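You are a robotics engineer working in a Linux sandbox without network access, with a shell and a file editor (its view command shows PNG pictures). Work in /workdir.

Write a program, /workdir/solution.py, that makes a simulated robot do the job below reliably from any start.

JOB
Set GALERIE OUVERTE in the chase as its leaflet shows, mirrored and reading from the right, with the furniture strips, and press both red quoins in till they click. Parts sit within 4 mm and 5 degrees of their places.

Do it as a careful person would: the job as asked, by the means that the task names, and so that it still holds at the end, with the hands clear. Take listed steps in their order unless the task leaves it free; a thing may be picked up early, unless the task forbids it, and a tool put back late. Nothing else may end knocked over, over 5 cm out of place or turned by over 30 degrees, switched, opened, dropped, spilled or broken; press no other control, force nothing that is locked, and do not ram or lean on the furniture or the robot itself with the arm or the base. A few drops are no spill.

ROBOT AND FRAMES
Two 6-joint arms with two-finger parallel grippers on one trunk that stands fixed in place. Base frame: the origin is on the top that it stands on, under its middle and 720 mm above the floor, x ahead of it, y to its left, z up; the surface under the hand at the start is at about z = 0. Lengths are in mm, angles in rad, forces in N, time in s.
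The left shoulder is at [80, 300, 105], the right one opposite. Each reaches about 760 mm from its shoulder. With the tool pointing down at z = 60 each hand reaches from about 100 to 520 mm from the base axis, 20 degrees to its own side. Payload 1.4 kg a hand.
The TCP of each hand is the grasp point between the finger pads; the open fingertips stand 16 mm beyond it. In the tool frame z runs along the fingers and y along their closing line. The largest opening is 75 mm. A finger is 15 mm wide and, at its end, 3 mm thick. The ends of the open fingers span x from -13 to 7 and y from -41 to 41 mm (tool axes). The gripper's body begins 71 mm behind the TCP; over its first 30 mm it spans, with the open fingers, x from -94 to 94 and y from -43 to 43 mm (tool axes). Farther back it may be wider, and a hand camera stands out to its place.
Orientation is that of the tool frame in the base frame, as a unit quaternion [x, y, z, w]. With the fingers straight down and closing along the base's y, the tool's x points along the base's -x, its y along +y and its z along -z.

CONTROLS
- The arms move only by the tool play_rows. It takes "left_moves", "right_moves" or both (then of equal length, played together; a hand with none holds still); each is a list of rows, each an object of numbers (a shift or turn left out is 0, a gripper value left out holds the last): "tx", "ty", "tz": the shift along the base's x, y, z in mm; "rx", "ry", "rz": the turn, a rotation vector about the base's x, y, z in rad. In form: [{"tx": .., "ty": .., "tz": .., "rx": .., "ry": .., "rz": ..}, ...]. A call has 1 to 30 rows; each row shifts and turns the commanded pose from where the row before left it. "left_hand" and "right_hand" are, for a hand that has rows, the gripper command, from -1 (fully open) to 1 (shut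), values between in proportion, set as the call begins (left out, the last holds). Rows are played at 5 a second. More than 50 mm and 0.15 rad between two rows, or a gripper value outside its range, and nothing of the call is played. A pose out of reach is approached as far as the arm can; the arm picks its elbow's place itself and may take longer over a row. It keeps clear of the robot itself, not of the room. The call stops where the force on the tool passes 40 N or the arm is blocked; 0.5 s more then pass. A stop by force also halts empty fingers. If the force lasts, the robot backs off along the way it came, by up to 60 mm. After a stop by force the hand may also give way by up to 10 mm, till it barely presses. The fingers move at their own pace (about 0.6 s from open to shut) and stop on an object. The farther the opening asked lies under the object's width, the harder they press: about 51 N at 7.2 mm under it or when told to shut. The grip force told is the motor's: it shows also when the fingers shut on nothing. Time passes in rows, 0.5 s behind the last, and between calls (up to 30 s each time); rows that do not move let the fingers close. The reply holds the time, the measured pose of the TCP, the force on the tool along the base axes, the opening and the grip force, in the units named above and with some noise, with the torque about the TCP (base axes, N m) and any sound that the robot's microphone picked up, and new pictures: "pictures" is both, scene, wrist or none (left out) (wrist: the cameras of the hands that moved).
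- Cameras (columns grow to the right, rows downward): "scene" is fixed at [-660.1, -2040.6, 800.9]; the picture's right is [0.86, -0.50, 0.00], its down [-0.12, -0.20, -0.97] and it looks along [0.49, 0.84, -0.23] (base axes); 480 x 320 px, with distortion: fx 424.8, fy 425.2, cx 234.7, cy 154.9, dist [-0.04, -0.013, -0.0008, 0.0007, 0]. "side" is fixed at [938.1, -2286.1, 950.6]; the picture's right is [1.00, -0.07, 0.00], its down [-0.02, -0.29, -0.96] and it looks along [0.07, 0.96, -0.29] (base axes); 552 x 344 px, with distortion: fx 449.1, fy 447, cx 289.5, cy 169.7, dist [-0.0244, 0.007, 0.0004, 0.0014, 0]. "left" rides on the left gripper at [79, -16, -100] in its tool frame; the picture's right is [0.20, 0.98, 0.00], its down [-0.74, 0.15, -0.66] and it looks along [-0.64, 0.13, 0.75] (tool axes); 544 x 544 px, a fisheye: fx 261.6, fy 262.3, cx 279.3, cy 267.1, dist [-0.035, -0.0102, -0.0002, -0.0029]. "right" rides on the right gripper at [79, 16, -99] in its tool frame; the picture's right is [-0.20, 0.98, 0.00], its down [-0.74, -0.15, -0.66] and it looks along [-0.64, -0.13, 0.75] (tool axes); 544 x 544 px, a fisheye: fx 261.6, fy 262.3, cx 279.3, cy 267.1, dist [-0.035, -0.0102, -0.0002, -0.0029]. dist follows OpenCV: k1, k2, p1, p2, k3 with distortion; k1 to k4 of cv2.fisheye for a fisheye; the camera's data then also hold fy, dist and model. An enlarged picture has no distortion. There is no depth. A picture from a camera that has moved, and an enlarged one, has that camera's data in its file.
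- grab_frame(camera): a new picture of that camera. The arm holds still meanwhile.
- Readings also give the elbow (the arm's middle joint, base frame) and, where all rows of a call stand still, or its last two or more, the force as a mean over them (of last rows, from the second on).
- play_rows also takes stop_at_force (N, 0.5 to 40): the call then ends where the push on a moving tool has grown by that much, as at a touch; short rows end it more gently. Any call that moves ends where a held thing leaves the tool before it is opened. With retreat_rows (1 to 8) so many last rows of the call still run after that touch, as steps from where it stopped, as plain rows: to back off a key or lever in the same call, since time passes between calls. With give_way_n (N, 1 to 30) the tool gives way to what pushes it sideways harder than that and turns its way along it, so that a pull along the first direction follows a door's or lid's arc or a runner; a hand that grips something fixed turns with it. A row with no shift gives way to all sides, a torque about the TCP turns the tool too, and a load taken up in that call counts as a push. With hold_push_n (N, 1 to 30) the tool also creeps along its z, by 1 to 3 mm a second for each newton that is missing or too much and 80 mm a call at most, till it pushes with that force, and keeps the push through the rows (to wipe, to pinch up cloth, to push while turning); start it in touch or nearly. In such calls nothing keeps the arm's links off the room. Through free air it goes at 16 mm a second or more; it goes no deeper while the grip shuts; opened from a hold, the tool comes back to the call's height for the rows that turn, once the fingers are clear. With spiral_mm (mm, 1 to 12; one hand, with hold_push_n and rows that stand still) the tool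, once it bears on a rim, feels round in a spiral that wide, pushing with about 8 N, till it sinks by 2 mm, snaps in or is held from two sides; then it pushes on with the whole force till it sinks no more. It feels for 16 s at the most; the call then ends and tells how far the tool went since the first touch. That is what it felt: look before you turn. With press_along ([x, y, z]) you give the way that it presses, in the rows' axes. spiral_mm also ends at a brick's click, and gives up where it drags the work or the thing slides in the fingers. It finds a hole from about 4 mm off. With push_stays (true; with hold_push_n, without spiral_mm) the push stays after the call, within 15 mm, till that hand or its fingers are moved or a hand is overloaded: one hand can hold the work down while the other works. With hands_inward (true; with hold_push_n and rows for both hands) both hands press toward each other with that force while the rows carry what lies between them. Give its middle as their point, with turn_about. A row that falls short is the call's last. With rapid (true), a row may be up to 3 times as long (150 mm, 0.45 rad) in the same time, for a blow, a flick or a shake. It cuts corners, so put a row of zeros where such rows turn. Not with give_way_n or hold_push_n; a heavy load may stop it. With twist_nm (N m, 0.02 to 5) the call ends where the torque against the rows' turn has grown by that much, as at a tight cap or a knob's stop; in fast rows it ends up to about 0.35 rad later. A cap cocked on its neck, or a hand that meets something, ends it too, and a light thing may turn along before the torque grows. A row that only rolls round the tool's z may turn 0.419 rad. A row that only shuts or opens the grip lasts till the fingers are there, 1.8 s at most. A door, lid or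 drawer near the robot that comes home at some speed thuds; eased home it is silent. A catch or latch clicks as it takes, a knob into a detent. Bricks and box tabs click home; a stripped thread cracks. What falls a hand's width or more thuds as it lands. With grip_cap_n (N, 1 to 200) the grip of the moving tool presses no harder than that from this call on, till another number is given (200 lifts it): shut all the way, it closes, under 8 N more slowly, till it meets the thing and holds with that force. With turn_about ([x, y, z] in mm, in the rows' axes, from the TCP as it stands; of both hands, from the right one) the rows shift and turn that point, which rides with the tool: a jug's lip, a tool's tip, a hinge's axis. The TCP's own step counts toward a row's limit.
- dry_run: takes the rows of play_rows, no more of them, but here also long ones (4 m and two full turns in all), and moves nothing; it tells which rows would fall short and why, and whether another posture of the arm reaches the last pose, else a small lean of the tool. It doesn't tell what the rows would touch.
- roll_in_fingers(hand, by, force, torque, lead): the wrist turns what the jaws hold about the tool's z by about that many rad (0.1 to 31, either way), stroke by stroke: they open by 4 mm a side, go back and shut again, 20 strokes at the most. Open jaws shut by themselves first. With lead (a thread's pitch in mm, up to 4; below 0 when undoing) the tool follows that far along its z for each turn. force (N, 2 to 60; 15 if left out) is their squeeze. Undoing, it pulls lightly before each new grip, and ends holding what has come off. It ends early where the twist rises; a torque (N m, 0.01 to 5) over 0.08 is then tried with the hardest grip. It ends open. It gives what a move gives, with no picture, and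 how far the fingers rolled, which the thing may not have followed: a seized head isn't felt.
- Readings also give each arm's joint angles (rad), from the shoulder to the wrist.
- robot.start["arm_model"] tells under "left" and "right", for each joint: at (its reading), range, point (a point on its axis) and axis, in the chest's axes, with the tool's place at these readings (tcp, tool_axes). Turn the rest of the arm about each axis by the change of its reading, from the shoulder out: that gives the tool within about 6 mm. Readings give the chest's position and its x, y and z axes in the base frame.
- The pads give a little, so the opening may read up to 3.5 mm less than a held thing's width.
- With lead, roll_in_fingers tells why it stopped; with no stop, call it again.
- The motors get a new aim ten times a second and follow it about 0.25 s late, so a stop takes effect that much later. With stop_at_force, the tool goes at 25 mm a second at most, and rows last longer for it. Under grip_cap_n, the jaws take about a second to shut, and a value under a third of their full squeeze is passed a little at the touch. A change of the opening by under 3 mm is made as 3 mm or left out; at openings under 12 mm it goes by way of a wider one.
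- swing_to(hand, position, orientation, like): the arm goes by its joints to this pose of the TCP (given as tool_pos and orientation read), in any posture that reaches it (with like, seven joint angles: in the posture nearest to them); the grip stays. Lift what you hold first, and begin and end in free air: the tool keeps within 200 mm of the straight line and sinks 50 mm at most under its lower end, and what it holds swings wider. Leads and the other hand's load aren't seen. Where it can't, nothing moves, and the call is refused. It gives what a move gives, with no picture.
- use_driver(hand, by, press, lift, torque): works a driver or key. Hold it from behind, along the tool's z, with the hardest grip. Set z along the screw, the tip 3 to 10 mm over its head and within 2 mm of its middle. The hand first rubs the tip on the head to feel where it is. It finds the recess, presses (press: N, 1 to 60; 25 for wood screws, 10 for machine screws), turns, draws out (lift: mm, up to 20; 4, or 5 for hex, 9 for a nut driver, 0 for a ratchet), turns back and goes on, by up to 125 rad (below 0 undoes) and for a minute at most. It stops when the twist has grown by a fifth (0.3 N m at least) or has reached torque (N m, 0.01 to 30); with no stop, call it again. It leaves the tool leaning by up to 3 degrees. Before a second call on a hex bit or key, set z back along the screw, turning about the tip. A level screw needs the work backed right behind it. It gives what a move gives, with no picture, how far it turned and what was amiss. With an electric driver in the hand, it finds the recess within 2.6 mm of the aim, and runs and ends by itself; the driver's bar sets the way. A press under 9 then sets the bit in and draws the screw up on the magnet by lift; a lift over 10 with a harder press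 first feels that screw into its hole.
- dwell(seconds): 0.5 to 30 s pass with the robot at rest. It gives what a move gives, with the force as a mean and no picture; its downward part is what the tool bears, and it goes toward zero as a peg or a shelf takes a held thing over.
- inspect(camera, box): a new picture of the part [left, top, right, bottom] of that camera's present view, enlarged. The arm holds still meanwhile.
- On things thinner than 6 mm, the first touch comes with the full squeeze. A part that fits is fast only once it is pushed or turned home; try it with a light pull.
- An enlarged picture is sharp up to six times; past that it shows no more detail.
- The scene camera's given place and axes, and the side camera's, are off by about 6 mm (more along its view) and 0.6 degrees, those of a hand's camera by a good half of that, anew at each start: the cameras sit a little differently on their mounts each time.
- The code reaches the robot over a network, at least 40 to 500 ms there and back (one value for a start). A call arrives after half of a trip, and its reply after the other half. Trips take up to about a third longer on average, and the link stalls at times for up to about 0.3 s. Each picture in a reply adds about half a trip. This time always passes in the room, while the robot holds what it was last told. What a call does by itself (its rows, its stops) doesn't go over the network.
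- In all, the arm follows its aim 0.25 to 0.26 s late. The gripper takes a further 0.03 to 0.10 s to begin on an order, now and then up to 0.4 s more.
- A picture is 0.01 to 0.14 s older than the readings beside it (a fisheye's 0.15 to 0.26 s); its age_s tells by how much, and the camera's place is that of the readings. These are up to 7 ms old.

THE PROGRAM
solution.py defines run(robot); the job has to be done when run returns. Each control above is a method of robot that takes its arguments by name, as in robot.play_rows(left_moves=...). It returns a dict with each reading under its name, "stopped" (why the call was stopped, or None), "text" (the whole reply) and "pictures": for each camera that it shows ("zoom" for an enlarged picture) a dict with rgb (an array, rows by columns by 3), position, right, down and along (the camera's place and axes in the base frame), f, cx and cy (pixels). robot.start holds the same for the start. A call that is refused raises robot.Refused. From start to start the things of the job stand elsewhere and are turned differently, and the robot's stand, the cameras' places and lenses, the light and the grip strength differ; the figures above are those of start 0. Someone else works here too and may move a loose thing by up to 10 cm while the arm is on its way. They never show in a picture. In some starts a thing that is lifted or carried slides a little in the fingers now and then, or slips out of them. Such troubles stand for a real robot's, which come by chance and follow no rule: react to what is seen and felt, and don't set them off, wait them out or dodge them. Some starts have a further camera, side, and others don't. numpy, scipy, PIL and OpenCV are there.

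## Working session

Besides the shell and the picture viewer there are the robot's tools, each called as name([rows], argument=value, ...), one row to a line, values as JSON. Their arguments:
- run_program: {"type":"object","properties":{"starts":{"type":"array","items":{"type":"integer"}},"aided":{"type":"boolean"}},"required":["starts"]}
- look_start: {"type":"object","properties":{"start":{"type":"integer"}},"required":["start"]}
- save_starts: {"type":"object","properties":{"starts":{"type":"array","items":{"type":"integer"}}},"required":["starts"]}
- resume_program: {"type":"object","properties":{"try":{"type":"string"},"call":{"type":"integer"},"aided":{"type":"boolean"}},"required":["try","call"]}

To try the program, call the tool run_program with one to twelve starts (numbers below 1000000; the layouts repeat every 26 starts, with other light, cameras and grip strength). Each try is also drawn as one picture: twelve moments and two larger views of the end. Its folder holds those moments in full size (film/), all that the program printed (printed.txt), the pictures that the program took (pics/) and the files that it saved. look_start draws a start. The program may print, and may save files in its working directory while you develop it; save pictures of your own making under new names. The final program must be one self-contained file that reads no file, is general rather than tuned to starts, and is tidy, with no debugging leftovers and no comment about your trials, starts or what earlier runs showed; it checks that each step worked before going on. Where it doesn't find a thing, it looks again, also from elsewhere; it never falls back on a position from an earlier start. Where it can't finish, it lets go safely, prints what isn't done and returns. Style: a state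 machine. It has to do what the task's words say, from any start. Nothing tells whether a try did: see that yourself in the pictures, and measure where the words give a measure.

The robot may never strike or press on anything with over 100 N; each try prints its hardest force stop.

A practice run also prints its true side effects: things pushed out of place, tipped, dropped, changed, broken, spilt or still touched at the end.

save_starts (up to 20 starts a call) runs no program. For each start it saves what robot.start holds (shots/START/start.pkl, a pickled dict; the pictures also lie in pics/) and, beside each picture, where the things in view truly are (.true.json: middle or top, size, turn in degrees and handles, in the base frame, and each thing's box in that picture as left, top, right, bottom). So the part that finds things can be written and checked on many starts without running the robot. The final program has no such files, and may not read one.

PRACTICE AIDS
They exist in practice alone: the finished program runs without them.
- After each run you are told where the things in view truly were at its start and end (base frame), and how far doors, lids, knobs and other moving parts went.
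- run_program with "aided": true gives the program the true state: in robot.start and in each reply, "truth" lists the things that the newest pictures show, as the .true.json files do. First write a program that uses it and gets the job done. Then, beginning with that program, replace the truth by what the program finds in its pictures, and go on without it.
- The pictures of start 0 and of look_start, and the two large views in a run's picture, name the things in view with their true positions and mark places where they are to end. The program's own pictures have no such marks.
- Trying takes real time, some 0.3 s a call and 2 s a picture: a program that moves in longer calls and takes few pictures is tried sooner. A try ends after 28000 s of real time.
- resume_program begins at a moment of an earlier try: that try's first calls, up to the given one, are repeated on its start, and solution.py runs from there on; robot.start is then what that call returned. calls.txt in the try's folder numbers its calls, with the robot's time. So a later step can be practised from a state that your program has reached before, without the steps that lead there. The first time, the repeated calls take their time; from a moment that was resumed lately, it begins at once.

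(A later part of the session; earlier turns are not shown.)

```bash
cd /workdir/dev; cat p2b_detect.py; cat p3_arm.py
```

```text
# ---------------------------------------------------------------------------- finding things

MODELS = {kind: Thing(kind) for kind in ("board", "chase", *LETTER_WIDTH, *BAR_SIZE)}
TWO_WAYS_ALIKE = ("board", "O", "I", *BAR_SIZE)
SHARP_RANGE = 340.0
# How far a pose may be off in x, y, z and about these axes.
KNOWN = np.zeros(6)
RESTING = np.array([0.7, 0.7, 0.0, 0.0, 0.0, 0.012])
SLID = np.array([4.0, 4.0, 0.0, 0.0, 0.0, 0.1])
LEANING = np.array([4.0, 4.0, 0.5, 0.15, 0.15, 0.1])
CAMERA = np.array([3.0, 3.0, 3.0, 0.02, 0.02, 0.02])


class Patch:
    """A square of a picture as seen from above, with how much better each colour of the palette
    explains each of its cells than the known things do."""

    def __init__(self, view, things, centre, radius, cell):
        self.eye, self.cell = view.eye, cell
        self.points = square_grid(centre, int(radius / cell), cell)
        shape = self.points.shape[:2]
        self.rays = (self.points - self.eye) / np.linalg.norm(self.points - self.eye, axis=2, keepdims=True)
        pixels = view.project(self.points.reshape(-1, 3)).reshape(*shape, 2)
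        errors = (tone(view.colours_at(pixels)) - PALETTE_TONE[:, None, None]) / (0.33, 0.11, 0.06)
        self.known = cast(things, self.eye, self.rays.reshape(-1, 3))[2].reshape(shape)
        # Where nothing is known there may be anything, so a colour that doesn't fit counts less there.
        most = np.where(self.known == MATERIAL["table"], 5, 12)
        misfit = np.minimum((errors ** 2).sum(axis=3), most).astype(np.float32)
        self.gains = (np.take_along_axis(misfit, self.known[None], axis=0) - misfit) * view.is_clear(pixels)

    def match(self, thing, reach):
        """Shifts a thing from the patch's middle to where it gains most; gives the gain and the thing."""
        border = int(reach / self.cell)
        rays = self.rays[border:-border, border:-border]
        distance, colour = (a.reshape(rays.shape[:2]) for a in thing.hit(self.eye, rays.reshape(-1, 3)))
        scores = sum(cv2.matchTemplate(self.gains[index], np.float32((colour == index) & (distance < np.inf)),
                                       cv2.TM_CCORR) for index in np.unique(colour[distance < np.inf]))
        shift = (np.array(np.unravel_index(scores.argmax(), scores.shape)) - border) * self.cell
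        return scores.max() * self.cell ** 2, thing.at(pose((*shift, 0)) @ thing.pose)


def best_matches(view, things, candidates, reach):
    """Tries candidates that stand at one spot; gives (gain, thing) pairs, the best first."""
    size = max(length(thing.size) for thing in candidates)
    patch = Patch(view, things, candidates[0].centre, size / 2 + 15 + reach, max(1.5, size / 100))
    return sorted((patch.match(thing, reach) for thing in candidates), key=lambda pair: -pair[0])


def search(view, things, kinds, foot, reach):
    """The few things of these kinds, standing near foot, that best explain the picture, with their gains."""
    step = np.pi / (12 if kinds[0] in LETTER_WIDTH else 24)
    candidates = [MODELS[kind].at(flat(*foot, yaw)) for kind in kinds
                  for yaw in np.arange(-np.pi / 2, (0.5 if kind in TWO_WAYS_ALIKE else 1.5) * np.pi - 0.01, step)]
    matches, results = best_matches(view, things, candidates, reach), []
    for gain, thing in matches:
        if len(results) == 4 or (results and gain < 0.7 * matches[0][0]):
            break
        if not any(is_alike(thing, other) for _, other in results):
            for angle, near in ((step / 2, reach / 2), (step / 5, reach / 4)):
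                turned = [thing.at(nudged(thing.pose, np.r_[np.zeros(5), k * angle])) for k in (0, -1, 1)]
                gain, thing = best_matches(view, things, turned, max(near, 3))[0]
            results.append((gain, thing))
    return results


def is_alike(thing, other):
    """Tells whether two things are of one kind and face about the same way."""
    period = np.pi if thing.kind in TWO_WAYS_ALIKE else 2 * np.pi
    return thing.kind == other.kind and abs(wrap(yaw_of(thing.pose) - yaw_of(other.pose), period)) < 0.5


def corners_in_sight(view, thing):
    corners = np.c_[thing.footprint(), np.full(4, thing.centre[2])]
    return view.is_clear(view.project(corners)) & (np.linalg.norm(corners - view.eye, axis=1) < 1.3 * SHARP_RANGE)


def camera_over_board(view):
    """The camera's pose in the board's own frame, or None unless a corner of the board shows."""
    as_read = view.pose
    for tilt in ((0, 0), (0, 0.09), (0, -0.09), (0.09, 0), (-0.09, 0)):
        view.pose = nudged(as_read, np.r_[0, 0, 0, tilt, 0])
        _, board = search(view, [], ["board"], (*view.eye[:2], 0), 450)[0]
        spreads = {view: np.array([0, 0, 8, 0.07, 0.07, 0]), board: 5 * SLID}
        found = fit(view, [board], spreads, (30, 20, 12, 8, 5, 3, 2))[board]
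        if found.sight > 50 and found.both_ways > 0.75 and corners_in_sight(view, board).any():
            return inverse(board.pose) @ view.pose
    return None


def strange_spots(view, things):
    """Middle and area of each patch on the board that the known things don't explain."""
    patch = Patch(view, things, (*view.eye[:2], BOARD_TOP + 10), 270, 3.0)
    bare = np.isin(patch.known, (MATERIAL["board"], MATERIAL["iron"]))
    near = np.linalg.norm(patch.points - view.eye, axis=2) < SHARP_RANGE
    odd = np.uint8((patch.gains[MATERIAL["wood"]:].max(axis=0) > 5) & bare & near)
    odd = cv2.morphologyEx(cv2.morphologyEx(odd, cv2.MORPH_OPEN, np.ones((2, 2))), cv2.MORPH_CLOSE, np.ones((3, 3)))
    count, labels = cv2.connectedComponents(odd)
    blobs = sorted((patch.points[labels == label] for label in range(1, count)), key=len, reverse=True)
    return [(blob.mean(axis=0), len(blob) * patch.cell ** 2) for blob in blobs if len(blob) > 30]


def height_under(things, point):
    return 200.0 - cast(things, np.array([*point[:2], 200.0]), np.array([[0.0, 0.0, -1.0]]))[0][0]


def best_fit(view, things, thing, guesses):
    """Fits a thing from each guess of its pose, spread and handicap until one suits well; keeps the best."""
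    outcomes = []
    for start, spread, handicap in guesses:
        thing.pose = start
        found = fit(view, things + [thing], {view: KNOWN, thing: spread}, (9, 6, 3, 2))[thing]
        outcomes.append(((found.share + found.both_ways) / 2 - handicap, found, thing.pose))
        if outcomes[-1][0] > 0.7:
            break
    _, found, thing.pose = max(outcomes, key=lambda outcome: outcome[0])
    return found


def flat_or_leaning(view, thing):
    """Guesses for a thing that looks as if it stood flat at its place, but may lean on something."""
    to_eye = (view.eye - thing.centre) / (view.eye - thing.centre)[2]
    return [(pose(lift * to_eye) @ thing.pose, spread, handicap)
            for lift, spread, handicap in ((0, SLID, 0), (1.5, LEANING, 0.1), (7, LEANING, 0.2))]


def identify(view, things, foot, families, least_gain=1.5):
    """The thing that stands near foot, by its colours and its edges, or None if none shows clearly.

    families gives lists of kinds of like size, each with how far its middle may lie from foot.
    """
    results = [result for kinds, reach in families for result in search(view, things, kinds, foot, reach)]
    best_gain, rated = max(gain for gain, _ in results), [(0.0, None)]
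    for gain, thing in results:
        if gain > max(0.5 * best_gain, least_gain * thing.size[0] * thing.size[1]):
            found = best_fit(view, things, thing, flat_or_leaning(view, thing))
            if found.sight > 25 and found.both_ways > 0.55:
                rated.append((gain * found.share, thing))
    return max(rated, key=lambda pair: pair[0])[1]


# ---------------------------------------------------------------------------- the scene

PART_FAMILIES = ((list(LETTER_WIDTH), 18), (["quoin"], 18), (["short strip"], 50), (["long strip"], 80))


def overlap(outline, other):
    hulls = [cv2.convexHull(np.float32(points[:, :2])) for points in (outline, other)]
    return cv2.intersectConvexConvex(*hulls)[0]


class Scene:
    """What is known of the board, the chase, the loose parts and the parts that are set."""

    def __init__(self, board):
        self.board, self.chase, self.loose, self.set = board, None, [], []
        self.chase_was = None

    @property
    def things(self):
        return [self.board] + self.loose + ([self.chase] + self.set if self.chase else [])

    def without(self, thing):
        return [other for other in self.things if other is not thing]

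    def locate(self, view, held):
        """Fits the view and the things in it; gives what fit gives, or None if they don't agree."""
        starts = {mover: mover.pose for mover in self.things + [view]}
        outcomes = []
        for doubt, radii in ((1, (12, 9, 6, 4, 2)), (3, (28, 18, 12, 9, 6, 4, 2))):
            spreads = {**dict.fromkeys(self.things, RESTING), self.board: KNOWN, view: doubt * CAMERA}
            found = fit(view, self.things + held, spreads, radii)
            agreed = sum(sight * share for sight, share, _ in found.values() if share > 0.55)
            outcomes.append((agreed, found, {mover: mover.pose for mover in starts}))
            for mover, start in starts.items():
                mover.pose = start
            if agreed > 0.7 * sum(each.sight for each in found.values()):
                break
        agreed, found, poses = max(outcomes, key=lambda outcome: outcome[0])
        if agreed < 50:
            return None
        view.pose = poses[view]
        for thing, (sight, share, _) in found.items():
            if sight > 15 and share > 0.5 and length(thing.centre - view.eye) < SHARP_RANGE:
                thing.pose = poses[thing]
        return found

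    def may_be_there(self, view, held, part):
        """Tells whether the colours at a part's place look more like the part than like its absence."""
        return best_matches(view, self.without(part) + held, [part], 3)[0][0] > 0.5 * part.size[0] * part.size[1]

    def forget_missing(self, view, held, found):
        """Drops the chase and the loose parts that are not where they were."""
        def is_amiss(thing, sight, share):
            is_near = length(thing.centre - view.eye) < SHARP_RANGE
            return is_near and found[thing].sight > sight and found[thing].both_ways < share
        self.loose = [part for part in self.loose
                      if not is_amiss(part, 30, 0.35) or self.may_be_there(view, held, part)]
        if self.chase and is_amiss(self.chase, 100, 0.25):
            self.chase, self.chase_was = None, self.chase.pose

    def discover(self, view, held):
        """Adds the things that show whole in the view and are not yet known."""
        for spot, area in strange_spots(view, self.things + held):
            if any(length((spot - part.centre)[:2]) < 12 for part in self.loose + self.set):
                continue
            foot = (*spot[:2], height_under(self.things, spot))
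            if area < 7000:
                part = identify(view, self.things + held, foot, PART_FAMILIES)
                if part and corners_in_sight(view, part).all():
                    self.add(part)
            elif not self.chase:
                chase = identify(view, self.things + held, foot, [(["chase"], 120)])
                if chase and corners_in_sight(view, chase).sum() >= 2:
                    self.chase = chase
                    for part in self.set:
                        part.pose = chase.pose @ inverse(self.chase_was) @ part.pose

    def add(self, part):
        """Takes in a part, in place of any that was thought to stand there."""
        self.loose = [other for other in self.loose if overlap(other.footprint(), part.footprint()) < 100]
        self.loose.append(part)

    def is_free(self, outline, but=None):
        """Tells whether nothing but one thing stands on the board within an outline."""
        return not any(overlap(outline, thing.footprint()) > 0 for thing in self.without(but)[1:])

    def is_clear(self, points, but):
        """Tells whether no point lies in or under a thing other than one."""
        for thing in self.without(but)[1:]:
            local = apply(inverse(thing.pose), points)
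            for low, high, _ in thing.boxes:
                if np.any(np.all(local < high, axis=1) & np.all(local[:, :2] > low[:2], axis=1)):
                    return False
        return True


# ---------------------------------------------------------------------------- the arms

DOWN = turn((0, np.pi, 0))
ROW_KEYS = ("tx", "ty", "tz", "rx", "ry", "rz")
FULL_OPENING = 75.0


def shifted(matrix, x=0.0, y=0.0, z=0.0):
    return pose((x, y, z)) @ matrix


def between(start, end, share):
    """A tool pose on the straight way from start to end, whose yaw never passes half a turn."""
    yaws = np.array([yaw_of(start), yaw_of(end)])
    leans = [difference(turn((0, 0, -yaw)) @ tool, DOWN)[3:] for yaw, tool in zip(yaws, (start, end))]
    weights = np.array([1 - share, share])
    position = weights @ (start[:3, 3], end[:3, 3])
    return flat(*position, weights @ yaws) @ turn(weights @ leans) @ DOWN


class Arm:
    """An arm that is moved by its tool's true pose.

    How far the readings are off that pose is learnt from the hand camera's pictures, as offsets
    of the joints, the base and the tool.
    """

    def __init__(self, robot, side):
        self.robot, self.side = robot, side
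        model = robot.start["arm_model"][side]
        self.real_joints = np.flatnonzero(np.any(model["axis"], axis=1))
        self.rest, self.limits, pivots, axes = (np.array(model[key], float)[self.real_joints]
                                                for key in ("at", "range", "point", "axis"))
        chest = pose(robot.start["chest position"], np.array(robot.start["chest axes"]).T)
        self.pivots = apply(chest, pivots)
        self.axes = axes @ chest[:3, :3].T / np.linalg.norm(axes, axis=1)[:, None]
        self.rest_tool = chest @ pose(model["tcp"], Rotation.from_matrix(np.array(model["tool_axes"]).T).as_matrix())
        self.has_clicked = False
        self.take(robot.start)
        self.unlearn()
        self.aim, self.unsure_of_aim = self.read, 0.3
        self.held, self.grip, self.width = None, None, 0.0
        self.given_mount = inverse(self.read) @ camera_pose(robot.start["pictures"][side])
        self.mount, self.mounts = self.given_mount, []
        self.view_in(robot.start["pictures"][side])

    def take(self, reply):
        rotation = Rotation.from_quat(reply[self.side + "_orientation"]).as_matrix()
        self.read = pose(reply[self.side + "_tool_pos"], rotation)
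        self.joints = np.array(reply[self.side + "_joint angles"])[self.real_joints]
        self.opening = reply[self.side + "_grip_width"]
        self.force = np.array(reply[self.side + "_contact_force"])
        self.has_clicked |= any(sound in str(reply.get("heard")) for sound in ("snap", "click"))
        self.reply = reply

    def has_lost_hold(self):
        return self.held is not None and self.opening < self.width - 5

    def view_in(self, picture):
        """The view in a new picture.  The first few with open fingers also tell where the camera sits."""
        if self.opening > FULL_OPENING - 1 and len(self.mounts) < 5:
            view = View(picture, self.tool @ self.mount, self.mount, self.opening)
            self.mounts.append(mount_by_fingers(view, self.given_mount, self.opening)[:3, 3])
            self.mount = pose(np.median(self.mounts, axis=0), self.given_mount[:3, :3])
        return View(picture, self.tool @ self.mount, self.mount, self.opening)

    # ---- kinematics

    def forward(self, joints):
        """The tool's pose at these joint angles, and how it moves with each of them."""
        frame, lines = np.eye(4), []
        turns = Rotation.from_rotvec(self.axes * (joints - self.rest)[:, None]).as_matrix()
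        for pivot, axis, rotation in zip(self.pivots, self.axes, turns):
            lines.append((apply(frame, pivot), frame[:3, :3] @ axis))
            frame = frame @ pose(pivot - rotation @ pivot, rotation)
        tool = frame @ self.rest_tool
        pivots, axes = np.array(lines).transpose(1, 0, 2)
        return tool, np.c_[np.cross(axes, tool[:3, 3] - pivots), axes].T

    def joints_for(self, tool):
        """The joint angles for this reading of the tool's pose, or None beyond the arm's length."""
        joints = self.rest.copy()
        joints[0] = np.arctan2(*(tool[:3, 3] - self.pivots[0])[1::-1])
        joints[5] = joints[0] - yaw_of(tool)
        for _ in range(15):
            reached, jacobian = self.forward(joints)
            step = np.linalg.lstsq(jacobian, difference(tool, reached), rcond=None)[0]
            joints = joints + step / max(1.0, np.abs(step).max() / 0.4)
            if np.abs(step).max() < 1e-3:
                return joints
        return None

    def reaches(self, tool, margin=0.04):
        joints = self.joints_for(self.reading_for(tool))
        return joints is not None and np.all(np.abs(joints - self.limits.mean(axis=1))
                                             < np.ptp(self.limits, axis=1) / 2 - margin)

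    # ---- readings and truth

    def _influence(self, joints):
        tool, jacobian = self.forward(joints)
        of_base = np.eye(6)
        of_base[:3, 3:] = np.cross(np.eye(3), tool[:3, 3] - self.pivots[0]).T
        return np.c_[jacobian, jacobian * jacobian[2] / 300, jacobian * (joints - self.rest),
                     of_base, np.kron(np.eye(2), tool[:3, :3])]

    def error_at(self, joints):
        nearness = np.exp(-np.sum((joints - self.seen_at) ** 2) / 0.5)
        return self._influence(joints) @ self.offsets + nearness * self.remainder

    def unlearn(self):
        spread = np.r_[[0.03] * 6, [0.012] * 6, [0.004] * 6, 8, 8, 5, 0.01, 0.01, 0.02, 2, 2, 2, 0.01, 0.01, 0.01]
        self.offsets, self.doubt = np.zeros(len(spread)), np.diag(spread ** 2)
        self.seen_at, self.remainder = self.joints, np.zeros(6)

    def learn(self, tool):
        """Takes in where a picture has shown the tool to be."""
        error, influence = difference(tool, self.read), self._influence(self.joints)
        noise = np.diag(np.array([0.8, 0.8, 0.6, 0.007, 0.007, 0.007]) ** 2)
        gain = np.linalg.solve(influence @ self.doubt @ influence.T + noise, influence @ self.doubt).T
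        self.offsets = self.offsets + gain @ (error - influence @ self.offsets)
        self.doubt = self.doubt - gain @ influence @ self.doubt
        self.seen_at, self.remainder = self.joints, error - influence @ self.offsets

    @property
    def tool(self):
        return nudged(self.read, self.error_at(self.joints))

    def reading_for(self, tool):
        reading = tool
        for _ in range(2):
            joints = self.joints_for(reading)
            reading = nudged(tool, -self.error_at(self.joints if joints is None else joints))
        return reading

    # ---- moving

    def play(self, aims, opening=None, **options):
        """Plays one row for each commanded pose; tells whether they all ran."""
        for first in range(0, len(aims), 30):
            batch = aims[first:first + 30]
            rows = [dict(zip(ROW_KEYS, difference(aim, before).tolist()))
                    for before, aim in zip([self.aim] + batch, batch)]
            if opening is not None:
                options[self.side + "_hand"] = float(np.clip(1 - 2 * opening / FULL_OPENING, -1, 1))
            self.take(self.robot.play_rows(**{self.side + "_moves": rows}, **options))
            if self.held is not None:
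                self.held.pose = self.tool @ self.grip
            if self.reply["stopped"] or "out of reach" in self.reply["text"]:
                self.aim, self.unsure_of_aim = self.read, 1.0
                return False
            self.aim = batch[-1]
        return True

    def move(self, tool, pace=40.0, opening=None, **options):
        """Goes straight to a pose, by at most about pace mm a row, and slows down toward its end."""
        start, goal = self.aim, self.reading_for(tool)
        step = difference(goal, start)
        turning = max(length(step[3:]), abs(yaw_of(goal) - yaw_of(start)))
        count = max(int(np.ceil(max(length(step[:3]) / pace, turning / 0.135))), 1)
        shares = np.minimum(np.r_[np.arange(1, count), count - 0.3, count, count] / count, 1)
        return self.play([between(start, goal, share) for share in shares], opening, **options)

    def fly(self, tool, pace=40.0, opening=None):
        """A move through free air, after which the distance to the command is the arm's sag."""
        if not self.move(tool, pace, opening):
            return False
        self.aim = nudged(self.aim, self.unsure_of_aim * difference(self.read, self.aim))
        self.unsure_of_aim = max(self.unsure_of_aim / (1 + self.unsure_of_aim), 0.12)
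        return True

    def settle(self, tool, tolerance):
        """Makes up for the joints' friction by commanding a little beyond the pose."""
        goal, most = self.reading_for(tool), np.array([7, 7, 7, 0.03, 0.03, 0.03])
        for share in (1.0, 0.7, 0.7, 0.7, 0.7):
            missing = difference(tool, self.tool)
            if np.all(np.abs(missing[:3]) < tolerance) and length(missing[3:]) < 0.015:
                break
            beyond = np.clip(difference(self.aim, goal) + share * missing, -most, most)
            if not self.play([nudged(goal, beyond)] * 2):
                return False
        return True

    def set_fingers(self, opening):
        return self.play([self.aim], opening)
```

```bash
cd /workdir/dev; sed -n 1,330p p4_job.py
```

```text
# ---------------------------------------------------------------------------- the forme

AHEAD, RIGHTWARD, UP = np.array([(1.0, 0, 0), (0, -1.0, 0), (0, 0, 1.0)])


@dataclass(eq=False)
class Slot:
    """A part's place in the chase's frame.

    The part is lowered a little off its place, shoved against its neighbour while it is held, and
    pushed home once the finger on its far side is out.  Where it only just fits, it is shoved at
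    the entry height, over the rim and with its leading edge tilted down, and lowered afterwards.
    """
    kind: str
    place: np.ndarray
    shove: np.ndarray
    push: np.ndarray
    entry: float = 0.0
    tilt: float = 0.0
    part: Thing = None
    checked: bool = False
    checked_again: bool = False
    presses: int = 0
    clicked: bool = False

    @property
    def rest_height(self):
        return BOARD_TOP + FLOOR + QUOIN_PROUD * (self.kind == "quoin")


def forme():
    """The slots in the leaflet's order, each line reading from the right."""
    thickness, short_length, _ = BAR_SIZE["short strip"]
    far, right = HOLLOW[0] / 2, thickness - HOLLOW[1] / 2
    slots = [Slot("short strip", flat(far - short_length / 2, right - thickness / 2, FLOOR, np.pi / 2),
                  AHEAD, RIGHTWARD)]
    for word in ("GALERIE", "OUVERTE"):
        edges = right + np.cumsum([0] + [LETTER_WIDTH[letter] for letter in word])
        slots += [Slot(letter, flat(far - LETTER_DEPTH / 2, (start + end) / 2, FLOOR), RIGHTWARD, AHEAD)
                  for letter, start, end in zip(word, edges, edges[1:])]
        slots[-1].entry = 15.0
        far -= LETTER_DEPTH + thickness
        slots.append(Slot("long strip", flat(far + thickness / 2, right + BAR_SIZE["long strip"][1] / 2, FLOOR),
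                          RIGHTWARD, AHEAD, entry=12.5, tilt=0.05))
    return slots + [Slot("quoin", flat(far - BAR_SIZE["quoin"][0] / 2, seat, FLOOR), AHEAD, np.zeros(3),
                         entry=13.5, tilt=0.08) for seat in SEATS]


# ---------------------------------------------------------------------------- routes

TRAVEL_HEIGHT = 72.0    # of the empty tool
CARRY_HEIGHT = 48.0     # of a carried part's underside
HOVER = 34.0            # of the tool over where it grips or lets go


@dataclass
class Route:
    """A way to move a part: hold is the tool's pose in the part's frame.  The goal lies in the
    chase's frame if the route ends in the part's slot, and else in the board's."""
    arm: Arm
    part: Thing
    hold: np.ndarray
    opening: float
    goal: np.ndarray
    into_chase: bool


def at_height(matrix, height):
    return shifted(matrix, z=height - matrix[2, 3])


def upright(part):
    return flat(*(part.centre - UP * part.size[2] / 2), yaw_of(part.pose))


def width_held(part, hold):
    return np.abs(hold[:3, 1]) @ part.size


def holds_for(part, setting):
    """The ways to hold a part.  In the chase there is room for the fingers on two sides only."""
    across, along = [np.pi / 2, -np.pi / 2], [0.0, np.pi]
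    yaws, other_yaws = (along, across) if part.kind == "quoin" else (across, along)
    tips = 7.0 if "strip" in part.kind else 10.0 if part.is_letter else 11.0
    if setting:
        clear_of_neighbour = max(0.0, 10.5 - part.size[1] / 2)
        return [flat(0, clear_of_neighbour, tips + TIP, yaw) @ DOWN for yaw in yaws]
    offsets = (0, 35, -35) if "strip" in part.kind else (0,)
    return [flat(0, offset, tips, yaw) @ turn((0, lean, 0)) @ pose(TIP * UP) @ DOWN
            for lean in (0, 0.35, -0.35) for offset in offsets
            for yaw in (yaws if "strip" in part.kind else yaws + other_yaws)]


def finger_points(opening, margin):
    """Points all over the ends of both fingers, grown by a margin, in the tool's frame."""
    return [(x, side * (opening / 2 + y), height + margin)
            for height, back, front, thickness in np.linspace(*FINGER[:2], 10)
            for x in np.linspace(back - margin, front + margin, 8)
            for y in (0, thickness + margin) for side in (-1, 1)]


def opening_for(scene, part, place, hold):
    """An opening with which the fingers get down beside a part at a place, or None."""
    for room, margin in ((22, 3.0), (14, 2.0), (9, 1.0), (6, 0.0)):
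        opening = min(width_held(part, hold) + room, FULL_OPENING)
        if scene.is_clear(apply(place @ hold, finger_points(opening, margin)), part):
            return opening
    return None


def works_at(arm, tool, margin=0.025):
    """Tells whether an arm reaches a pose and the air above it, this far from its joints' limits."""
    return arm.reaches(tool, margin) and arm.reaches(shifted(tool, z=HOVER + 2), margin)


def setting_route(scene, arm, part, place, slot, margin=0.025):
    """The route that takes a part from a place straight to its slot, or None."""
    half_turns = (0, 1) if "strip" in part.kind else (0,)
    for hold, half_turn in itertools.product(holds_for(part, True), half_turns):
        goal = slot.place @ turn(half_turn * np.pi * UP)
        faces_well = abs(yaw_of(goal @ hold) - np.pi / 4) < 1
        if faces_well and works_at(arm, place @ hold, margin) and works_at(arm, scene.chase.pose @ goal @ hold):
            opening = opening_for(scene, part, place, hold)
            if opening:
                return Route(arm, part, hold, opening, goal, True)
    return None


def free_places(scene, part, toward):
    """Places on the board with room around a part, those on its way to a pose first."""
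    spots = apply(scene.board.pose, square_grid(BOARD_TOP * UP, 15, 25.0).reshape(-1, 3))
    yaws = np.arange(-4, 4) * np.pi / 4

    def detour(option):
        spot, yaw = option
        turning = abs(wrap(yaw - yaw_of(toward))) + 0.5 * abs(wrap(yaw - yaw_of(part.pose)))
        return length(spot - part.centre) + 1.3 * length(spot - toward[:3, 3]) + 60 * turning
    for spot, yaw in sorted(itertools.product(spots, yaws), key=detour):
        stand_in = part.at(flat(*spot, yaw))
        on_board = apply(inverse(scene.board.pose), np.c_[stand_in.footprint(12), np.zeros(4)])
        if (np.all(np.abs(on_board) < scene.board.size / 2)
                and scene.is_free(stand_in.footprint(22), part)):
            yield stand_in.pose


def passing_route(scene, arms, part, slot):
    """A route to a free place from which the right hand can set the part with ease, or None."""
    for hold, arm in itertools.product(holds_for(part, False), arms.values()):
        opening = works_at(arm, upright(part) @ hold) and opening_for(scene, part, upright(part), hold)
        for place in free_places(scene, part, scene.chase.pose @ slot.place) if opening else []:
            if works_at(arm, place @ hold, 0.075) and setting_route(scene, arms["right"], part, place, slot, 0.075):
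                return Route(arm, part, hold, opening, place, False)
    return None


def route_for(scene, arms, parts, slot):
    """The simplest route that brings one of these parts to its slot or nearer to it, or None."""
    routes = itertools.chain((setting_route(scene, arms["right"], part, upright(part), slot) for part in parts),
                             (passing_route(scene, arms, part, slot) for part in parts))
    return next(filter(None, routes), None)


# ---------------------------------------------------------------------------- the job

PARKED = {"left": flat(300, 310, 90, -0.8) @ DOWN, "right": flat(290, -270, 90, 1.0) @ DOWN}
BACK_OFF, GAP, BEYOND = 4.0, 8.5, 3.5
MOST_TRIES = 16     # at one slot, counting pushes, detours and troubles
MOST_PRESSES = 4
SURVEYS = ((0, 0.0), (40, 0.7), (-40, -0.7), (0, 1.3))      # shift outward and yaw of each round's views


class Trouble(Exception):
    """A step has not gone as it should, and the job has to recover."""


class State(enum.Enum):
    FIND_BOARD = enum.auto()
    SURVEY = enum.auto()
    CHOOSE = enum.auto()
    PICK = enum.auto()
    PUT_ASIDE = enum.auto()
    SET = enum.auto()
    CHECK = enum.auto()
    PUSH = enum.auto()
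    INSPECT = enum.auto()
    PRESS = enum.auto()
    RECOVER = enum.auto()
    FINISH = enum.auto()
    DONE = enum.auto()


class Job:
    """The state machine: each state is the method of its name, and returns the next state."""

    def __init__(self, robot):
        self.robot = robot
        self.arms = {side: Arm(robot, side) for side in ("right", "left")}
        self.arm = self.arms["right"]
        self.scene = None
        self.slots, self.amiss = forme(), []
        self.slot = self.route = None
        self.tries = self.surveys = self.unclear_looks = self.failed_looks = 0

    def step(self, state):
        if self.tries >= MOST_TRIES:
            state = State.FINISH
        try:
            return getattr(self, state.name.lower())()
        except (Trouble, self.robot.Refused) as trouble:
            print(f"{state.name}: {trouble}")
            self.tries += 1
            if state is State.FINISH:
                return State.FINISH if self.tries < MOST_TRIES + 3 else State.DONE
            return State.RECOVER if self.scene else State.FINISH

    # ---- moving

    def use(self, arm):
        """Makes an arm the working one, with the other out of its way."""
        for other in self.arms.values():
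            if other is not arm and length(difference(other.tool, PARKED[other.side])[:3]) > 30:
                self.arm = other
                self.travel(PARKED[other.side])
        self.arm = arm

    def expect(self, ran):
        if self.arm.has_lost_hold():
            raise Trouble(f"the {self.arm.held.kind} has slipped out of the fingers")
        if not ran:
            raise Trouble(self.arm.reply["stopped"] or "a pose was out of reach")

    def rise(self, height):
        if self.arm.tool[2, 3] < height - 6:
            self.expect(self.arm.fly(at_height(self.arm.tool, height), 15))

    def travel(self, tool, opening=None):
        self.rise(min(tool[2, 3], TRAVEL_HEIGHT))
        self.expect(self.arm.fly(tool, 30 if self.arm.held else 40, opening))

    def overview(self, spot, yaw):
        """Goes high over a spot with open fingers, leaning outward to spare the wrist's range."""
        outward = np.r_[spot[:2] - self.arm.pivots[0, :2], 0]
        lean = turn(0.15 * np.cross(outward, UP) / length(outward))
        for inward, height in ((0, 115), (0, 95), (30, 90), (60, 90), (100, 90)):
            place = np.r_[spot[:2], height] - inward * outward / length(outward)
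            tool = pose(place) @ lean @ turn(yaw * UP) @ DOWN
            if self.arm.reaches(tool, 0.05):
                return self.travel(tool, FULL_OPENING)
        raise Trouble("there is no way to look from above")

    def creep(self, tool, pace, tolerance=None):
        """Moves slowly to a pose among the things; gives how far the tool ends from it."""
        self.expect(self.arm.move(tool, pace))
        if tolerance:
            self.expect(self.arm.settle(tool, tolerance))
        return difference(self.arm.tool, tool)[:3]

    def release(self, room):
        arm, part = self.arm, self.arm.held
        arm.held = None
        self.expect(arm.set_fingers(arm.width + room))
        self.rise(TRAVEL_HEIGHT - 6)
        return part

    def place_nearby(self):
        """A free place on the board that the working hand can put its part on."""
        arm = self.arm
        for place in free_places(self.scene, arm.held, arm.held.pose):
            if works_at(arm, place @ inverse(arm.grip)):
                return place
        raise Trouble("there is no free place on the board")

    def setting_pose(self, shove, height, tilt=0.0):
        """The tool's pose with the held part this far beyond its slot and over the chase's floor."""
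        slot = self.slot
        step = np.r_[shove * slot.shove - GAP * slot.push + height * UP, tilt * np.cross(UP, slot.shove)]
        return self.scene.chase.pose @ nudged(self.route.goal, step) @ inverse(self.arm.grip)

    # ---- looking

    def view(self):
        reply = self.robot.grab_frame(camera=self.arm.side)
        return self.arm.view_in(reply["pictures"][self.arm.side])

    def look(self, unsure=None):
        """Takes a picture, and brings the scene, the tool's pose and the grip up to date.

        unsure is a part that may have slid from where it is thought to be.
        """
        arm, scene, view = self.arm, self.scene, self.view()
        held = [arm.held] if arm.held else []
        found = scene.locate(view, held)
        self.failed_looks = 0 if found else self.failed_looks + 1
        if not found:
            raise Trouble("the picture doesn't show the things that it should")
        arm.learn(view.pose @ inverse(arm.mount))
        if unsure:
            before = unsure.pose
            found[unsure] = best_fit(view, scene.without(unsure), unsure, [(before, SLID, 0)])
            if found[unsure].share < 0.5:
                unsure.pose = before
        if arm.held:
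            found[arm.held] = self.measure_grip(view)
        scene.forget_missing(view, held, found)
        scene.discover(view, held)
        return view, found

    def measure_grip(self, view):
        """Finds how the held part sits between the fingers, where it may have slid or swung."""
        arm, axes = self.arm, np.abs(self.arm.tool[:3, :3])
        spread = np.r_[axes @ (4, 0.6, 4), axes @ (0.012, 0.1, 0.012)]
        slides = ((0, 0, 0), (0, 6, 0), (7, 0, 0), (-7, 0, 0), (0, 0, 0.2), (0, 0, -0.2), (0, 3, 0.4), (0, 3, -0.4))
        guesses = [(arm.tool @ pose((x, 0, z)) @ turn((0, swing, 0)) @ arm.grip, spread, 0.1 * any((x, z, swing)))
                   for x, z, swing in slides]
        found = best_fit(view, self.scene.things, arm.held, guesses)
        if found.share > 0.5:
            arm.grip = inverse(arm.tool) @ arm.held.pose
        arm.held.pose = arm.tool @ arm.grip
        return found

    def confirm(self, part):
        """Makes sure from close by that a loose part is what and where it was thought to be."""
        scene, planned = self.scene, upright(part)
        view, found = self.look(part)
        letters = [(list(LETTER_WIDTH), 8)]
        read = part.is_letter and part in scene.loose and identify(view, scene.without(part), part.pose[:3, 3], letters)
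        if read and not is_alike(read, part):
            scene.add(read)
            raise Trouble(f"what was taken for an upright {part.kind} reads otherwise")
        if not read and min(found[part].share, found[part].both_ways + 0.15) < 0.5:
```

```bash
cd /workdir/dev; sed -n 330,650p p4_job.py; cat harness.py; cat dbg.py
```

```text
        if not read and min(found[part].share, found[part].both_ways + 0.15) < 0.5:
            scene.loose = [other for other in scene.loose if other is not part]
        if part not in scene.loose or length(difference(upright(part), planned) * (1, 1, 1, 0, 0, 60)) > 8:
            raise Trouble(f"the {part.kind} is not where it was")

    # ---- judging

    def missing(self):
        """The kinds of thing that are still needed and whose whereabouts are not known."""
        needed = Counter(slot.kind for slot in self.slots if not slot.part)
        return list(needed - Counter(part.kind for part in self.scene.loose)) + ["chase"] * (not self.scene.chase)

    def misplacement(self, slot, part):
        """How far a part is off a slot, as a shift and a turn in the chase's frame."""
        error = difference(inverse(self.scene.chase.pose) @ upright(part), slot.place)
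        error[5] = wrap(error[5], np.pi if part.kind in BAR_SIZE else 2 * np.pi)
        return error

    def is_within(self, slot, part, shift, angle):
        """Tells whether a part lies on the chase's floor, this near to a slot."""
        error = self.misplacement(slot, part)
        return error[2] < 5 and length(error[:2]) < shift and abs(error[5]) < angle

    def is_pushable(self, slot, part):
        return part.kind != "quoin" and self.is_within(slot, part, 18, 0.25)

    def is_home(self, slot):
        error = self.misplacement(slot, slot.part)[:3]
        if slot.kind == "quoin":
            return slot.clicked or (self.is_within(slot, slot.part, 3.5, 0.06) and abs(error[1]) < 1.3)
        return self.is_within(slot, slot.part, 3.2, 0.045) and -error @ slot.shove < 2.8 and -error @ slot.push < 1.6

    def fill(self, slot, part):
        self.scene.loose = [other for other in self.scene.loose if other is not part]
        self.scene.set.append(part)
        slot.part = part

    def reopen(self, slot, is_seen):
        self.scene.set.remove(slot.part)
        if is_seen:
            self.scene.add(slot.part)
        slot.part, slot.checked, slot.clicked = None, False, False

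    # ---- states

    def find_board(self):
        """Finds the board with both cameras, and ties both arms to its frame."""
        read, seen = [], []
        for arm, side in zip(self.arms.values(), (-1, 1)):
            self.arm, camera = arm, None
            arm.unlearn()
            for x, y in ((280, 310), (280, 390), (350, 310), (240, 310), (380, 400), (300, 220)):
                self.overview(np.array([x, side * y]), 0.0)
                view = self.view()
                eye, camera = view.eye[:2], camera_over_board(view)
                if camera is not None:
                    break
            else:
                raise Trouble("the board is not to be seen")
            read.append(complex(*eye))
            seen.append(camera)
        on_board = [complex(*camera[:2, 3]) for camera in seen]
        yaw = np.angle((read[1] - read[0]) / (on_board[1] - on_board[0]))
        middle = np.mean(read) - np.exp(1j * yaw) * np.mean(on_board)
        self.scene = Scene(MODELS["board"].at(flat(middle.real, middle.imag, 0, yaw)))
        for arm, camera in zip(self.arms.values(), seen):
            arm.learn(self.scene.board.pose @ camera @ inverse(arm.mount))
        self.surveys = self.failed_looks = 0
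        return State.SURVEY

    def survey(self):
        """Looks over the board until all that is needed is found, from other places each time."""
        shift, yaw = SURVEYS[self.surveys]
        self.surveys += 1
        for side, (x, y) in itertools.product((-1, 1), ((-45, 270), (60, 270), (35, 130), (-45, 90))):
            if self.missing():
                self.use(self.arms["right" if side < 0 else "left"])
                self.overview(apply(self.scene.board.pose, (x, side * (y + shift), 0)), -side * yaw)
                self.look()
        return State.CHOOSE

    def choose(self):
        """Picks the next slot, a part for it and the way to bring it there."""
        scene = self.scene
        self.slot = slot = next((slot for slot in self.slots if not slot.checked), None)
        may_survey = self.surveys < len(SURVEYS)
        if not scene.chase:
            return State.SURVEY if may_survey else State.FINISH
        if not slot or slot.part:
            return State.CHECK if slot else State.INSPECT
        if slot.kind in self.missing() and may_survey:
            return State.SURVEY
        parts = sorted((part for part in scene.loose if part.kind == slot.kind),
                       key=lambda part: length(part.centre - scene.chase.centre))
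        if parts and self.is_pushable(slot, parts[0]):
            self.fill(slot, parts[0])
            return State.CHECK
        self.route = route_for(scene, self.arms, parts, slot)
        if self.route:
            self.surveys = 0
            return State.PICK
        scene.loose = [part for part in scene.loose if part not in parts]
        return State.SURVEY if may_survey else State.FINISH

    def pick(self):
        """Goes over the route's part, makes sure of it and grips it."""
        route, scene, part = self.route, self.scene, self.route.part
        self.use(route.arm)
        arm = self.arm
        self.travel(shifted(upright(part) @ route.hold, z=HOVER), route.opening)
        self.confirm(part)
        if not opening_for(scene, part, upright(part), route.hold):
            raise Trouble(f"there is no room for the fingers at the {part.kind}")
        if length(self.creep(upright(part) @ route.hold, 12, (1.5, 1.5, 1.5))) > 5:
            raise Trouble(f"the fingers don't get down beside the {part.kind}")
        arm.width = width_held(part, route.hold)
        self.expect(arm.set_fingers(0))
        if abs(arm.opening + 0.7 - arm.width) > 2.5:
            self.expect(arm.set_fingers(route.opening))
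            raise Trouble(f"the fingers have not shut on the {part.kind}")
        squared = difference(inverse(arm.tool) @ part.pose, inverse(route.hold)) * (1, 0, 1, 0, 1, 0)
        arm.held, arm.grip = part, nudged(inverse(route.hold), squared)
        scene.loose.remove(part)
        return State.SET if route.into_chase else State.PUT_ASIDE

    def put_aside(self):
        """Stands the held part on a free place of the board."""
        arm, goal = self.arm, self.route.goal
        self.travel(at_height(goal, CARRY_HEIGHT) @ inverse(arm.grip))
        self.look()
        if not self.scene.is_free(arm.held.at(goal).footprint(15)) or not works_at(arm, goal @ inverse(arm.grip), 0):
            self.route.goal = self.place_nearby()
            raise Trouble("the place on the board won't do")
        if self.creep(goal @ inverse(arm.grip), 12, (3, 3, 1.5))[2] > 5:
            raise Trouble(f"the {arm.held.kind} doesn't get down to the board")
        part = self.release(12)
        part.pose = flat(*part.pose[:2, 3], BOARD_TOP, yaw_of(part.pose))
        self.scene.add(part)
        self.tries += 1
        return State.CHOOSE

    def set(self):
        """Lowers the held part beside its slot, shoves it against its neighbour and lets go."""
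        arm, scene, slot, tool = self.arm, self.scene, self.slot, self.setting_pose
        if scene.chase:
            self.travel(tool(-BACK_OFF, CARRY_HEIGHT - BOARD_TOP - FLOOR))
            self.look()
        slide = difference(arm.grip, inverse(self.route.hold))
        if not scene.chase or abs(slide[2]) > 5 or abs(slide[4]) > 0.13 or (arm.held.is_letter and abs(slide[0]) > 4.5):
            self.route.goal, self.route.into_chase = self.place_nearby(), False
            raise Trouble(f"the {arm.held.kind} has slid in the fingers" if scene.chase else "the chase has moved")
        back, before = BACK_OFF, self.slots[self.slots.index(slot) - 1]
        if arm.held.is_letter and before.kind in LETTER_WIDTH:
            back += max(0.0, -self.misplacement(before, before.part)[:3] @ slot.shove)
        self.creep(tool(-back, LETTER_HEIGHT + 3, slot.tilt), 12, (1.2, 1.2, 3))
        if self.creep(tool(-back, slot.entry + 0.5, slot.tilt), 9, (1.5, 1.5, 1.5 if slot.entry else 3))[2] > 5:
            raise Trouble(f"the {slot.kind} meets something on its way down")
        self.creep(tool(BEYOND, slot.entry + 0.5, slot.tilt), 4)
        if slot.kind == "quoin":
            self.line_up_quoin()
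        elif slot.entry and self.creep(tool(BEYOND - 1, -1.5), 5, (9, 9, 5))[2] > 7.5:
            raise Trouble(f"the {slot.kind} doesn't go in")
        self.fill(slot, self.release(12 if slot.kind == "quoin" else 4))
        slot.part.pose = at_height(upright(slot.part), slot.rest_height)
        return State.CHECK

    def line_up_quoin(self):
        """Holds the quoin just over the two ridges of its seat, and centres it between them."""
        if self.creep(self.setting_pose(0.5, 5), 5, (9, 9, 2.5))[2] > 4:
            raise Trouble("the quoin doesn't go in")
        self.look()
        self.expect(self.arm.settle(self.setting_pose(-0.5, 5), (3, 0.4, 1.5)))

    def check(self):
        """Looks how the part lies: it is at home, or wants a push, or has to be taken up again."""
        slot, scene, part = self.slot, self.scene, self.slot.part
        if self.arm.side == "left" or length((part.centre - self.arm.tool[:3, 3])[:2]) > 60:
            self.use(self.arms["right"])
            self.overview(part.centre, 0.8)
        view, found = self.look(part)
        if not scene.chase:
            raise Trouble("the chase is not where it was")
        foot = (*part.centre[:2], slot.rest_height)
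        seen = part if found[part].share > 0.6 else identify(view, scene.without(part), foot, [([part.kind], 15)], 0)
        self.unclear_looks = 0 if seen else (self.unclear_looks + 1) % 3
        if self.unclear_looks:
            raise Trouble(f"the {part.kind} doesn't show clearly")
        if not seen and not scene.may_be_there(view, [], part):
            self.reopen(slot, False)
            raise Trouble(f"the {part.kind} is not in its slot")
        part.pose = (seen or part).pose
        if not self.is_home(slot) and self.tries < MOST_TRIES - 4:
            self.tries += 1
            if self.is_pushable(slot, part):
                return State.PUSH
            if route_for(scene, self.arms, [part], slot):
                self.reopen(slot, True)
                return State.CHOOSE
        slot.checked, self.tries = True, 0
        return State.CHOOSE

    def push(self):
        """Pushes the part to its stop, with the flat of the shut fingertips."""
        slot, part = self.slot, self.slot.part
        error = self.misplacement(slot, part)[:3] * (1, 1, 0)
        way = slot.shove if -error @ slot.shove > 2.8 and not slot.entry else slot.push
        lag = -error @ way
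        face = slot.place[:3, 3] + error - way * (np.abs(way @ slot.place[:3, :3]) @ part.size / 2)
        room = np.abs(way[:2]) @ HOLLOW / 2 + face @ way

        def tool(advance, height):
            yaw = np.arctan2(way[1], way[0]) + np.pi / 2
            return self.scene.chase.pose @ flat(*(face + advance * way + (height + TIP) * UP), yaw) @ DOWN
        start = -min(11.0, room / 2)
        self.travel(tool(start, LETTER_HEIGHT + 8), 0)
        if room < 20:
            self.creep(tool(start, LETTER_HEIGHT + 2), 9, (1.2, 3, 3))
        if self.creep(tool(start, 7), 9, (2.5, 2.5, 2))[2] > 8:
            raise Trouble(f"the fingertips don't get down beside the {part.kind}")
        self.creep(tool(lag - 5 + BEYOND, 7), 5)
        part.pose = at_height(shifted(upright(part), *(lag * self.scene.chase.pose[:3, :3] @ way)), slot.rest_height)
        self.creep(tool(lag - 5 - BACK_OFF, 8), 10)
        self.rise(TRAVEL_HEIGHT)
        return State.CHECK

    def inspect(self):
        """Looks over the whole forme, before the quoins are pressed and afterwards."""
        scene = self.scene
        self.use(self.arms["right"])
        self.overview(apply(scene.chase.pose, 25 * AHEAD), 0.0)
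        view, found = self.look()
        if not scene.chase:
            raise Trouble("the chase is not where it was")
        self.amiss = [slot for slot in self.slots if not self.is_within(slot, slot.part, 3.8, 0.08)
                      or (found[slot.part].sight > 30 and found[slot.part].share < 0.35)]
        for slot in self.amiss:
            if not slot.checked_again:
                slot.checked, slot.checked_again = False, True
                return State.CHOOSE
        self.slot = next((slot for slot in self.slots
                          if slot.kind == "quoin" and not slot.clicked and slot.presses < MOST_PRESSES), None)
        return State.PRESS if self.slot else State.FINISH

    def press(self):
        """Presses a quoin down, harder step by step, until it clicks."""
        arm, slot = self.arm, self.slot

        def tool(height):
            return upright(slot.part) @ flat(0, 0, slot.part.size[2] + TIP + height, np.pi / 2) @ DOWN
        self.travel(tool(22), 0)
        self.look()
        self.creep(tool(5), 8, (1.5, 1.5, 3))
        arm.has_clicked, slot.presses = False, slot.presses + 1
        for depth in range(10, 60, 4):
            if not arm.move(tool(-depth), 4):
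                arm.aim = shifted(arm.aim, z=-5)
                break
            if arm.has_clicked or arm.force[2] > 37:
                break
        arm.move(tool(0), 12)
        slot.clicked = arm.has_clicked
        self.travel(tool(35))
        if slot.clicked:
            slot.part.pose = at_height(slot.part.pose, BOARD_TOP + FLOOR)
            return State.INSPECT
        if slot.presses < MOST_PRESSES and route_for(self.scene, self.arms, [slot.part], slot):
            self.reopen(slot, True)
        raise Trouble("the quoin has not clicked")

    def recover(self):
        """Gets the hand out from among the things, looks, and takes the job up again."""
        arm = self.arm
        if arm.has_lost_hold():
            arm.held = None
        if arm.held:
            self.rise(arm.tool[2, 3] + CARRY_HEIGHT - arm.held.pose[2, 3])
            return State.SET if self.route.into_chase else State.PUT_ASIDE
        self.rise(TRAVEL_HEIGHT)
        if self.failed_looks > 2 and not self.scene.set:
            return State.FIND_BOARD
        self.overview(arm.tool[:3, 3], (0.0, 0.8, yaw_of(arm.tool))[self.tries % 3])
        self.look()
        return State.CHOOSE

    def finish(self):
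        """Puts down what is still held, and draws both hands back."""
        arm = self.arm
        if arm.held and not arm.has_lost_hold():
            place = self.place_nearby()
            self.travel(at_height(place, CARRY_HEIGHT) @ inverse(arm.grip))
            arm.move(place @ inverse(arm.grip), 8)
            self.release(12)
        arm.held = None
        for arm in self.arms.values():
            self.arm = arm
            self.travel(shifted(PARKED[arm.side], z=30), FULL_OPENING)
        return State.DONE

    def undone(self):
        """What is not done, in words."""
        faults = []
        for number, slot in enumerate(self.slots, 1):
            fault = ("is not set" if not slot.part else "doesn't sit in its place" if slot in self.amiss
                     else "has not clicked" if slot.kind == "quoin" and not slot.clicked else None)
            if fault:
                faults.append(f"part {number} ({slot.kind}) {fault}")
        return faults


def run(robot):
    job, state = Job(robot), State.FIND_BOARD
    while state is not State.DONE:
        state = job.step(state)
    print("Not done: " + "; ".join(job.undone()) if job.undone() else "The forme is set and locked.")
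import sys,pickle,time,os
sys.path.insert(0,'/workdir/dev')
import numpy as np, cv2
class Proxy:
    """counts calls, keeps a log"""
    def __init__(s,robot,n=0): s._r=robot; s.n=n; s.start=robot.start; s.Refused=robot.Refused; s.t=robot.start.get('time_s',0)
    def __getattr__(s,k):
        f=getattr(s._r,k)
        def g(**kw):
            r=f(**kw); s.n+=1; s.t=r.get('time_s',s.t)
            if r.get('stopped') or 'out of reach' in r['text']: print('   !! call',s.n,k,'STOPPED',r['stopped'],[l for l in r['text'].split('\n') if 'reach' in l])
            for l in r['text'].split('\n'):
                if 'heard' in l.lower(): print('   !! call',s.n,l,r.get('right_contact_force'))
            s.last=r
            return r
        return g
def dump(obj,name,robot):
    class P(pickle.Pickler):
        def persistent_id(s,o): return 'robot' if o is robot else None
    with open(name,'wb') as f: P(f).dump(obj)
def load(name,robot):
    class U(pickle.Unpickler):
        def persistent_load(s,i): return robot
    with open(name,'rb') as f: return U(f).load()
import sys, pickle; sys.path.insert(0,'/workdir/dev')
import main as M
from main import *
np.set_printoptions(precision=2,suppress=True,linewidth=200)
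def campose(p):
    R=np.array([p['right'],p['down'],p['along']],float).T
    U,_,V=np.linalg.svd(R); return pose(p['position'],U@V)
def toolpose(r,h): return pose(r[h+'_tool_pos'],Rotation.from_quat(r[h+'_orientation']).as_matrix())
def mkview(e):
    p=list(e['r']['pictures'].values())[0]; C=campose(p); h=e['hand']; Tl=toolpose(e['last'],h)
    m=inverse(Tl)@C; mi=inverse(m); mi[:3,3]={'right':(-1.52,-4.8,129.5),'left':(-3.5,-4.95,124.7)}[h]; v=View(p,C,inverse(mi),e['last'][h+'_grip_width']); v.mount=inverse(mi); v.read=C.copy(); v.tool=Tl; v.q=np.array(e['last'][h+'_joint angles']); v.hand=h
    return v
def draw(v,things,s=2,wanted=None,mask=True):
    im=cv2.resize(v.picture['rgb'],None,fx=s,fy=s,interpolation=cv2.INTER_CUBIC).copy()
    if mask:
        cs,_=cv2.findContours(cv2.resize(v.clear,None,fx=s,fy=s,interpolation=cv2.INTER_NEAREST),cv2.RETR_LIST,cv2.CHAIN_APPROX_NONE)
        cv2.drawContours(im,cs,-1,(0,120,255),1)
    o,_,P,px,n,ch,w=expected_edges(v,things,wanted or things)
    if len(o):
        pl,me=find_edges(v,px,n,ch,2)
        ok=((np.abs(pl)<1)&(me>0.15)).any(1)
        for u,k in zip(px,ok):
            c=np.round((u+0.5)*s-0.5).astype(int); im[c[1]:c[1]+2,c[0]:c[0]+2]=(0,255,0) if k else (255,0,255)
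    return im[::-1,::-1]
def mont(I,c,o='/tmp/m.png',s=1):
    I=[cv2.resize(i,None,fx=s,fy=s,interpolation=cv2.INTER_AREA) for i in I]; I+=[I[0]*0]*(-len(I)%c)
    cv2.imwrite(o,np.vstack([np.hstack(I[i:i+c]) for i in range(0,len(I),c)])[...,::-1])
def rect(v,z,x0,x1,y0,y1,s):
    xs=np.arange(x1,x0,-1/s); ys=np.arange(y1,y0,-1/s); X,Y=np.meshgrid(xs,ys,indexing='ij')
    uv=v.project(np.c_[X.ravel(),Y.ravel(),np.full(X.size,z)]).astype(np.float32).reshape(*X.shape,2)
    return cv2.remap(v.picture['rgb'],uv[...,0],uv[...,1],cv2.INTER_CUBIC)
D=np.radians
START0=[('G',229,-344,-3),('A',307,251,0),('L',309,-344,3),('E',389,-344,-1),('R',227,251,2),('I',229,-404,-2),('E',387,316,1),('O',308,-284,-2),('U',387,251,1),('V',227,316,-3),('E',307,316,0),('R',388,-284,3),('T',228,-284,-1),('E',309,-404,2),('long strip',423,96,0),('long strip',423,-134,0),('short strip',473,216,0),('chase',288,-114,0),('quoin',459,-284,0),('quoin',459,-374,0)]
def world0(): return [Thing(k,flat(x,y,12,D(a))) for k,x,y,a in START0]+[Thing('board',flat(347.3,-43.3,0))]
FIX=np.zeros(6); CAM=np.array([8,8,8,.06,.06,.06])
def loadlook(f):
    d=pickle.load(open(f,'rb')); v=View(d['pic'],d['pose'],d['mount'],d['opening'])
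    W=[Thing(k,p) for k,p,_ in d['things']]; sp={t:s for t,(_,_,s) in zip(W,d['things']) if s is not None}; sp[v]=np.array([3,3,3,.02,.02,.02]); v.d=d
    return v,W,sp
DEG=np.array([1,1,1,57.3,57.3,57.3])
def loadscene(f):
    v,W,sp=loadlook(f); d=v.d
    if not W: return None
    sc=Scene(W[0]); ch=[t for t in W if t.kind=='chase']
    if ch: sc.chase=ch[0]; i=W.index(sc.chase); sc.loose=W[1:i]; sc.set=W[i+1:]
    else: sc.loose=W[1:]
    return v,sc,([Thing(*d['held'])] if d['held'] else [])
```

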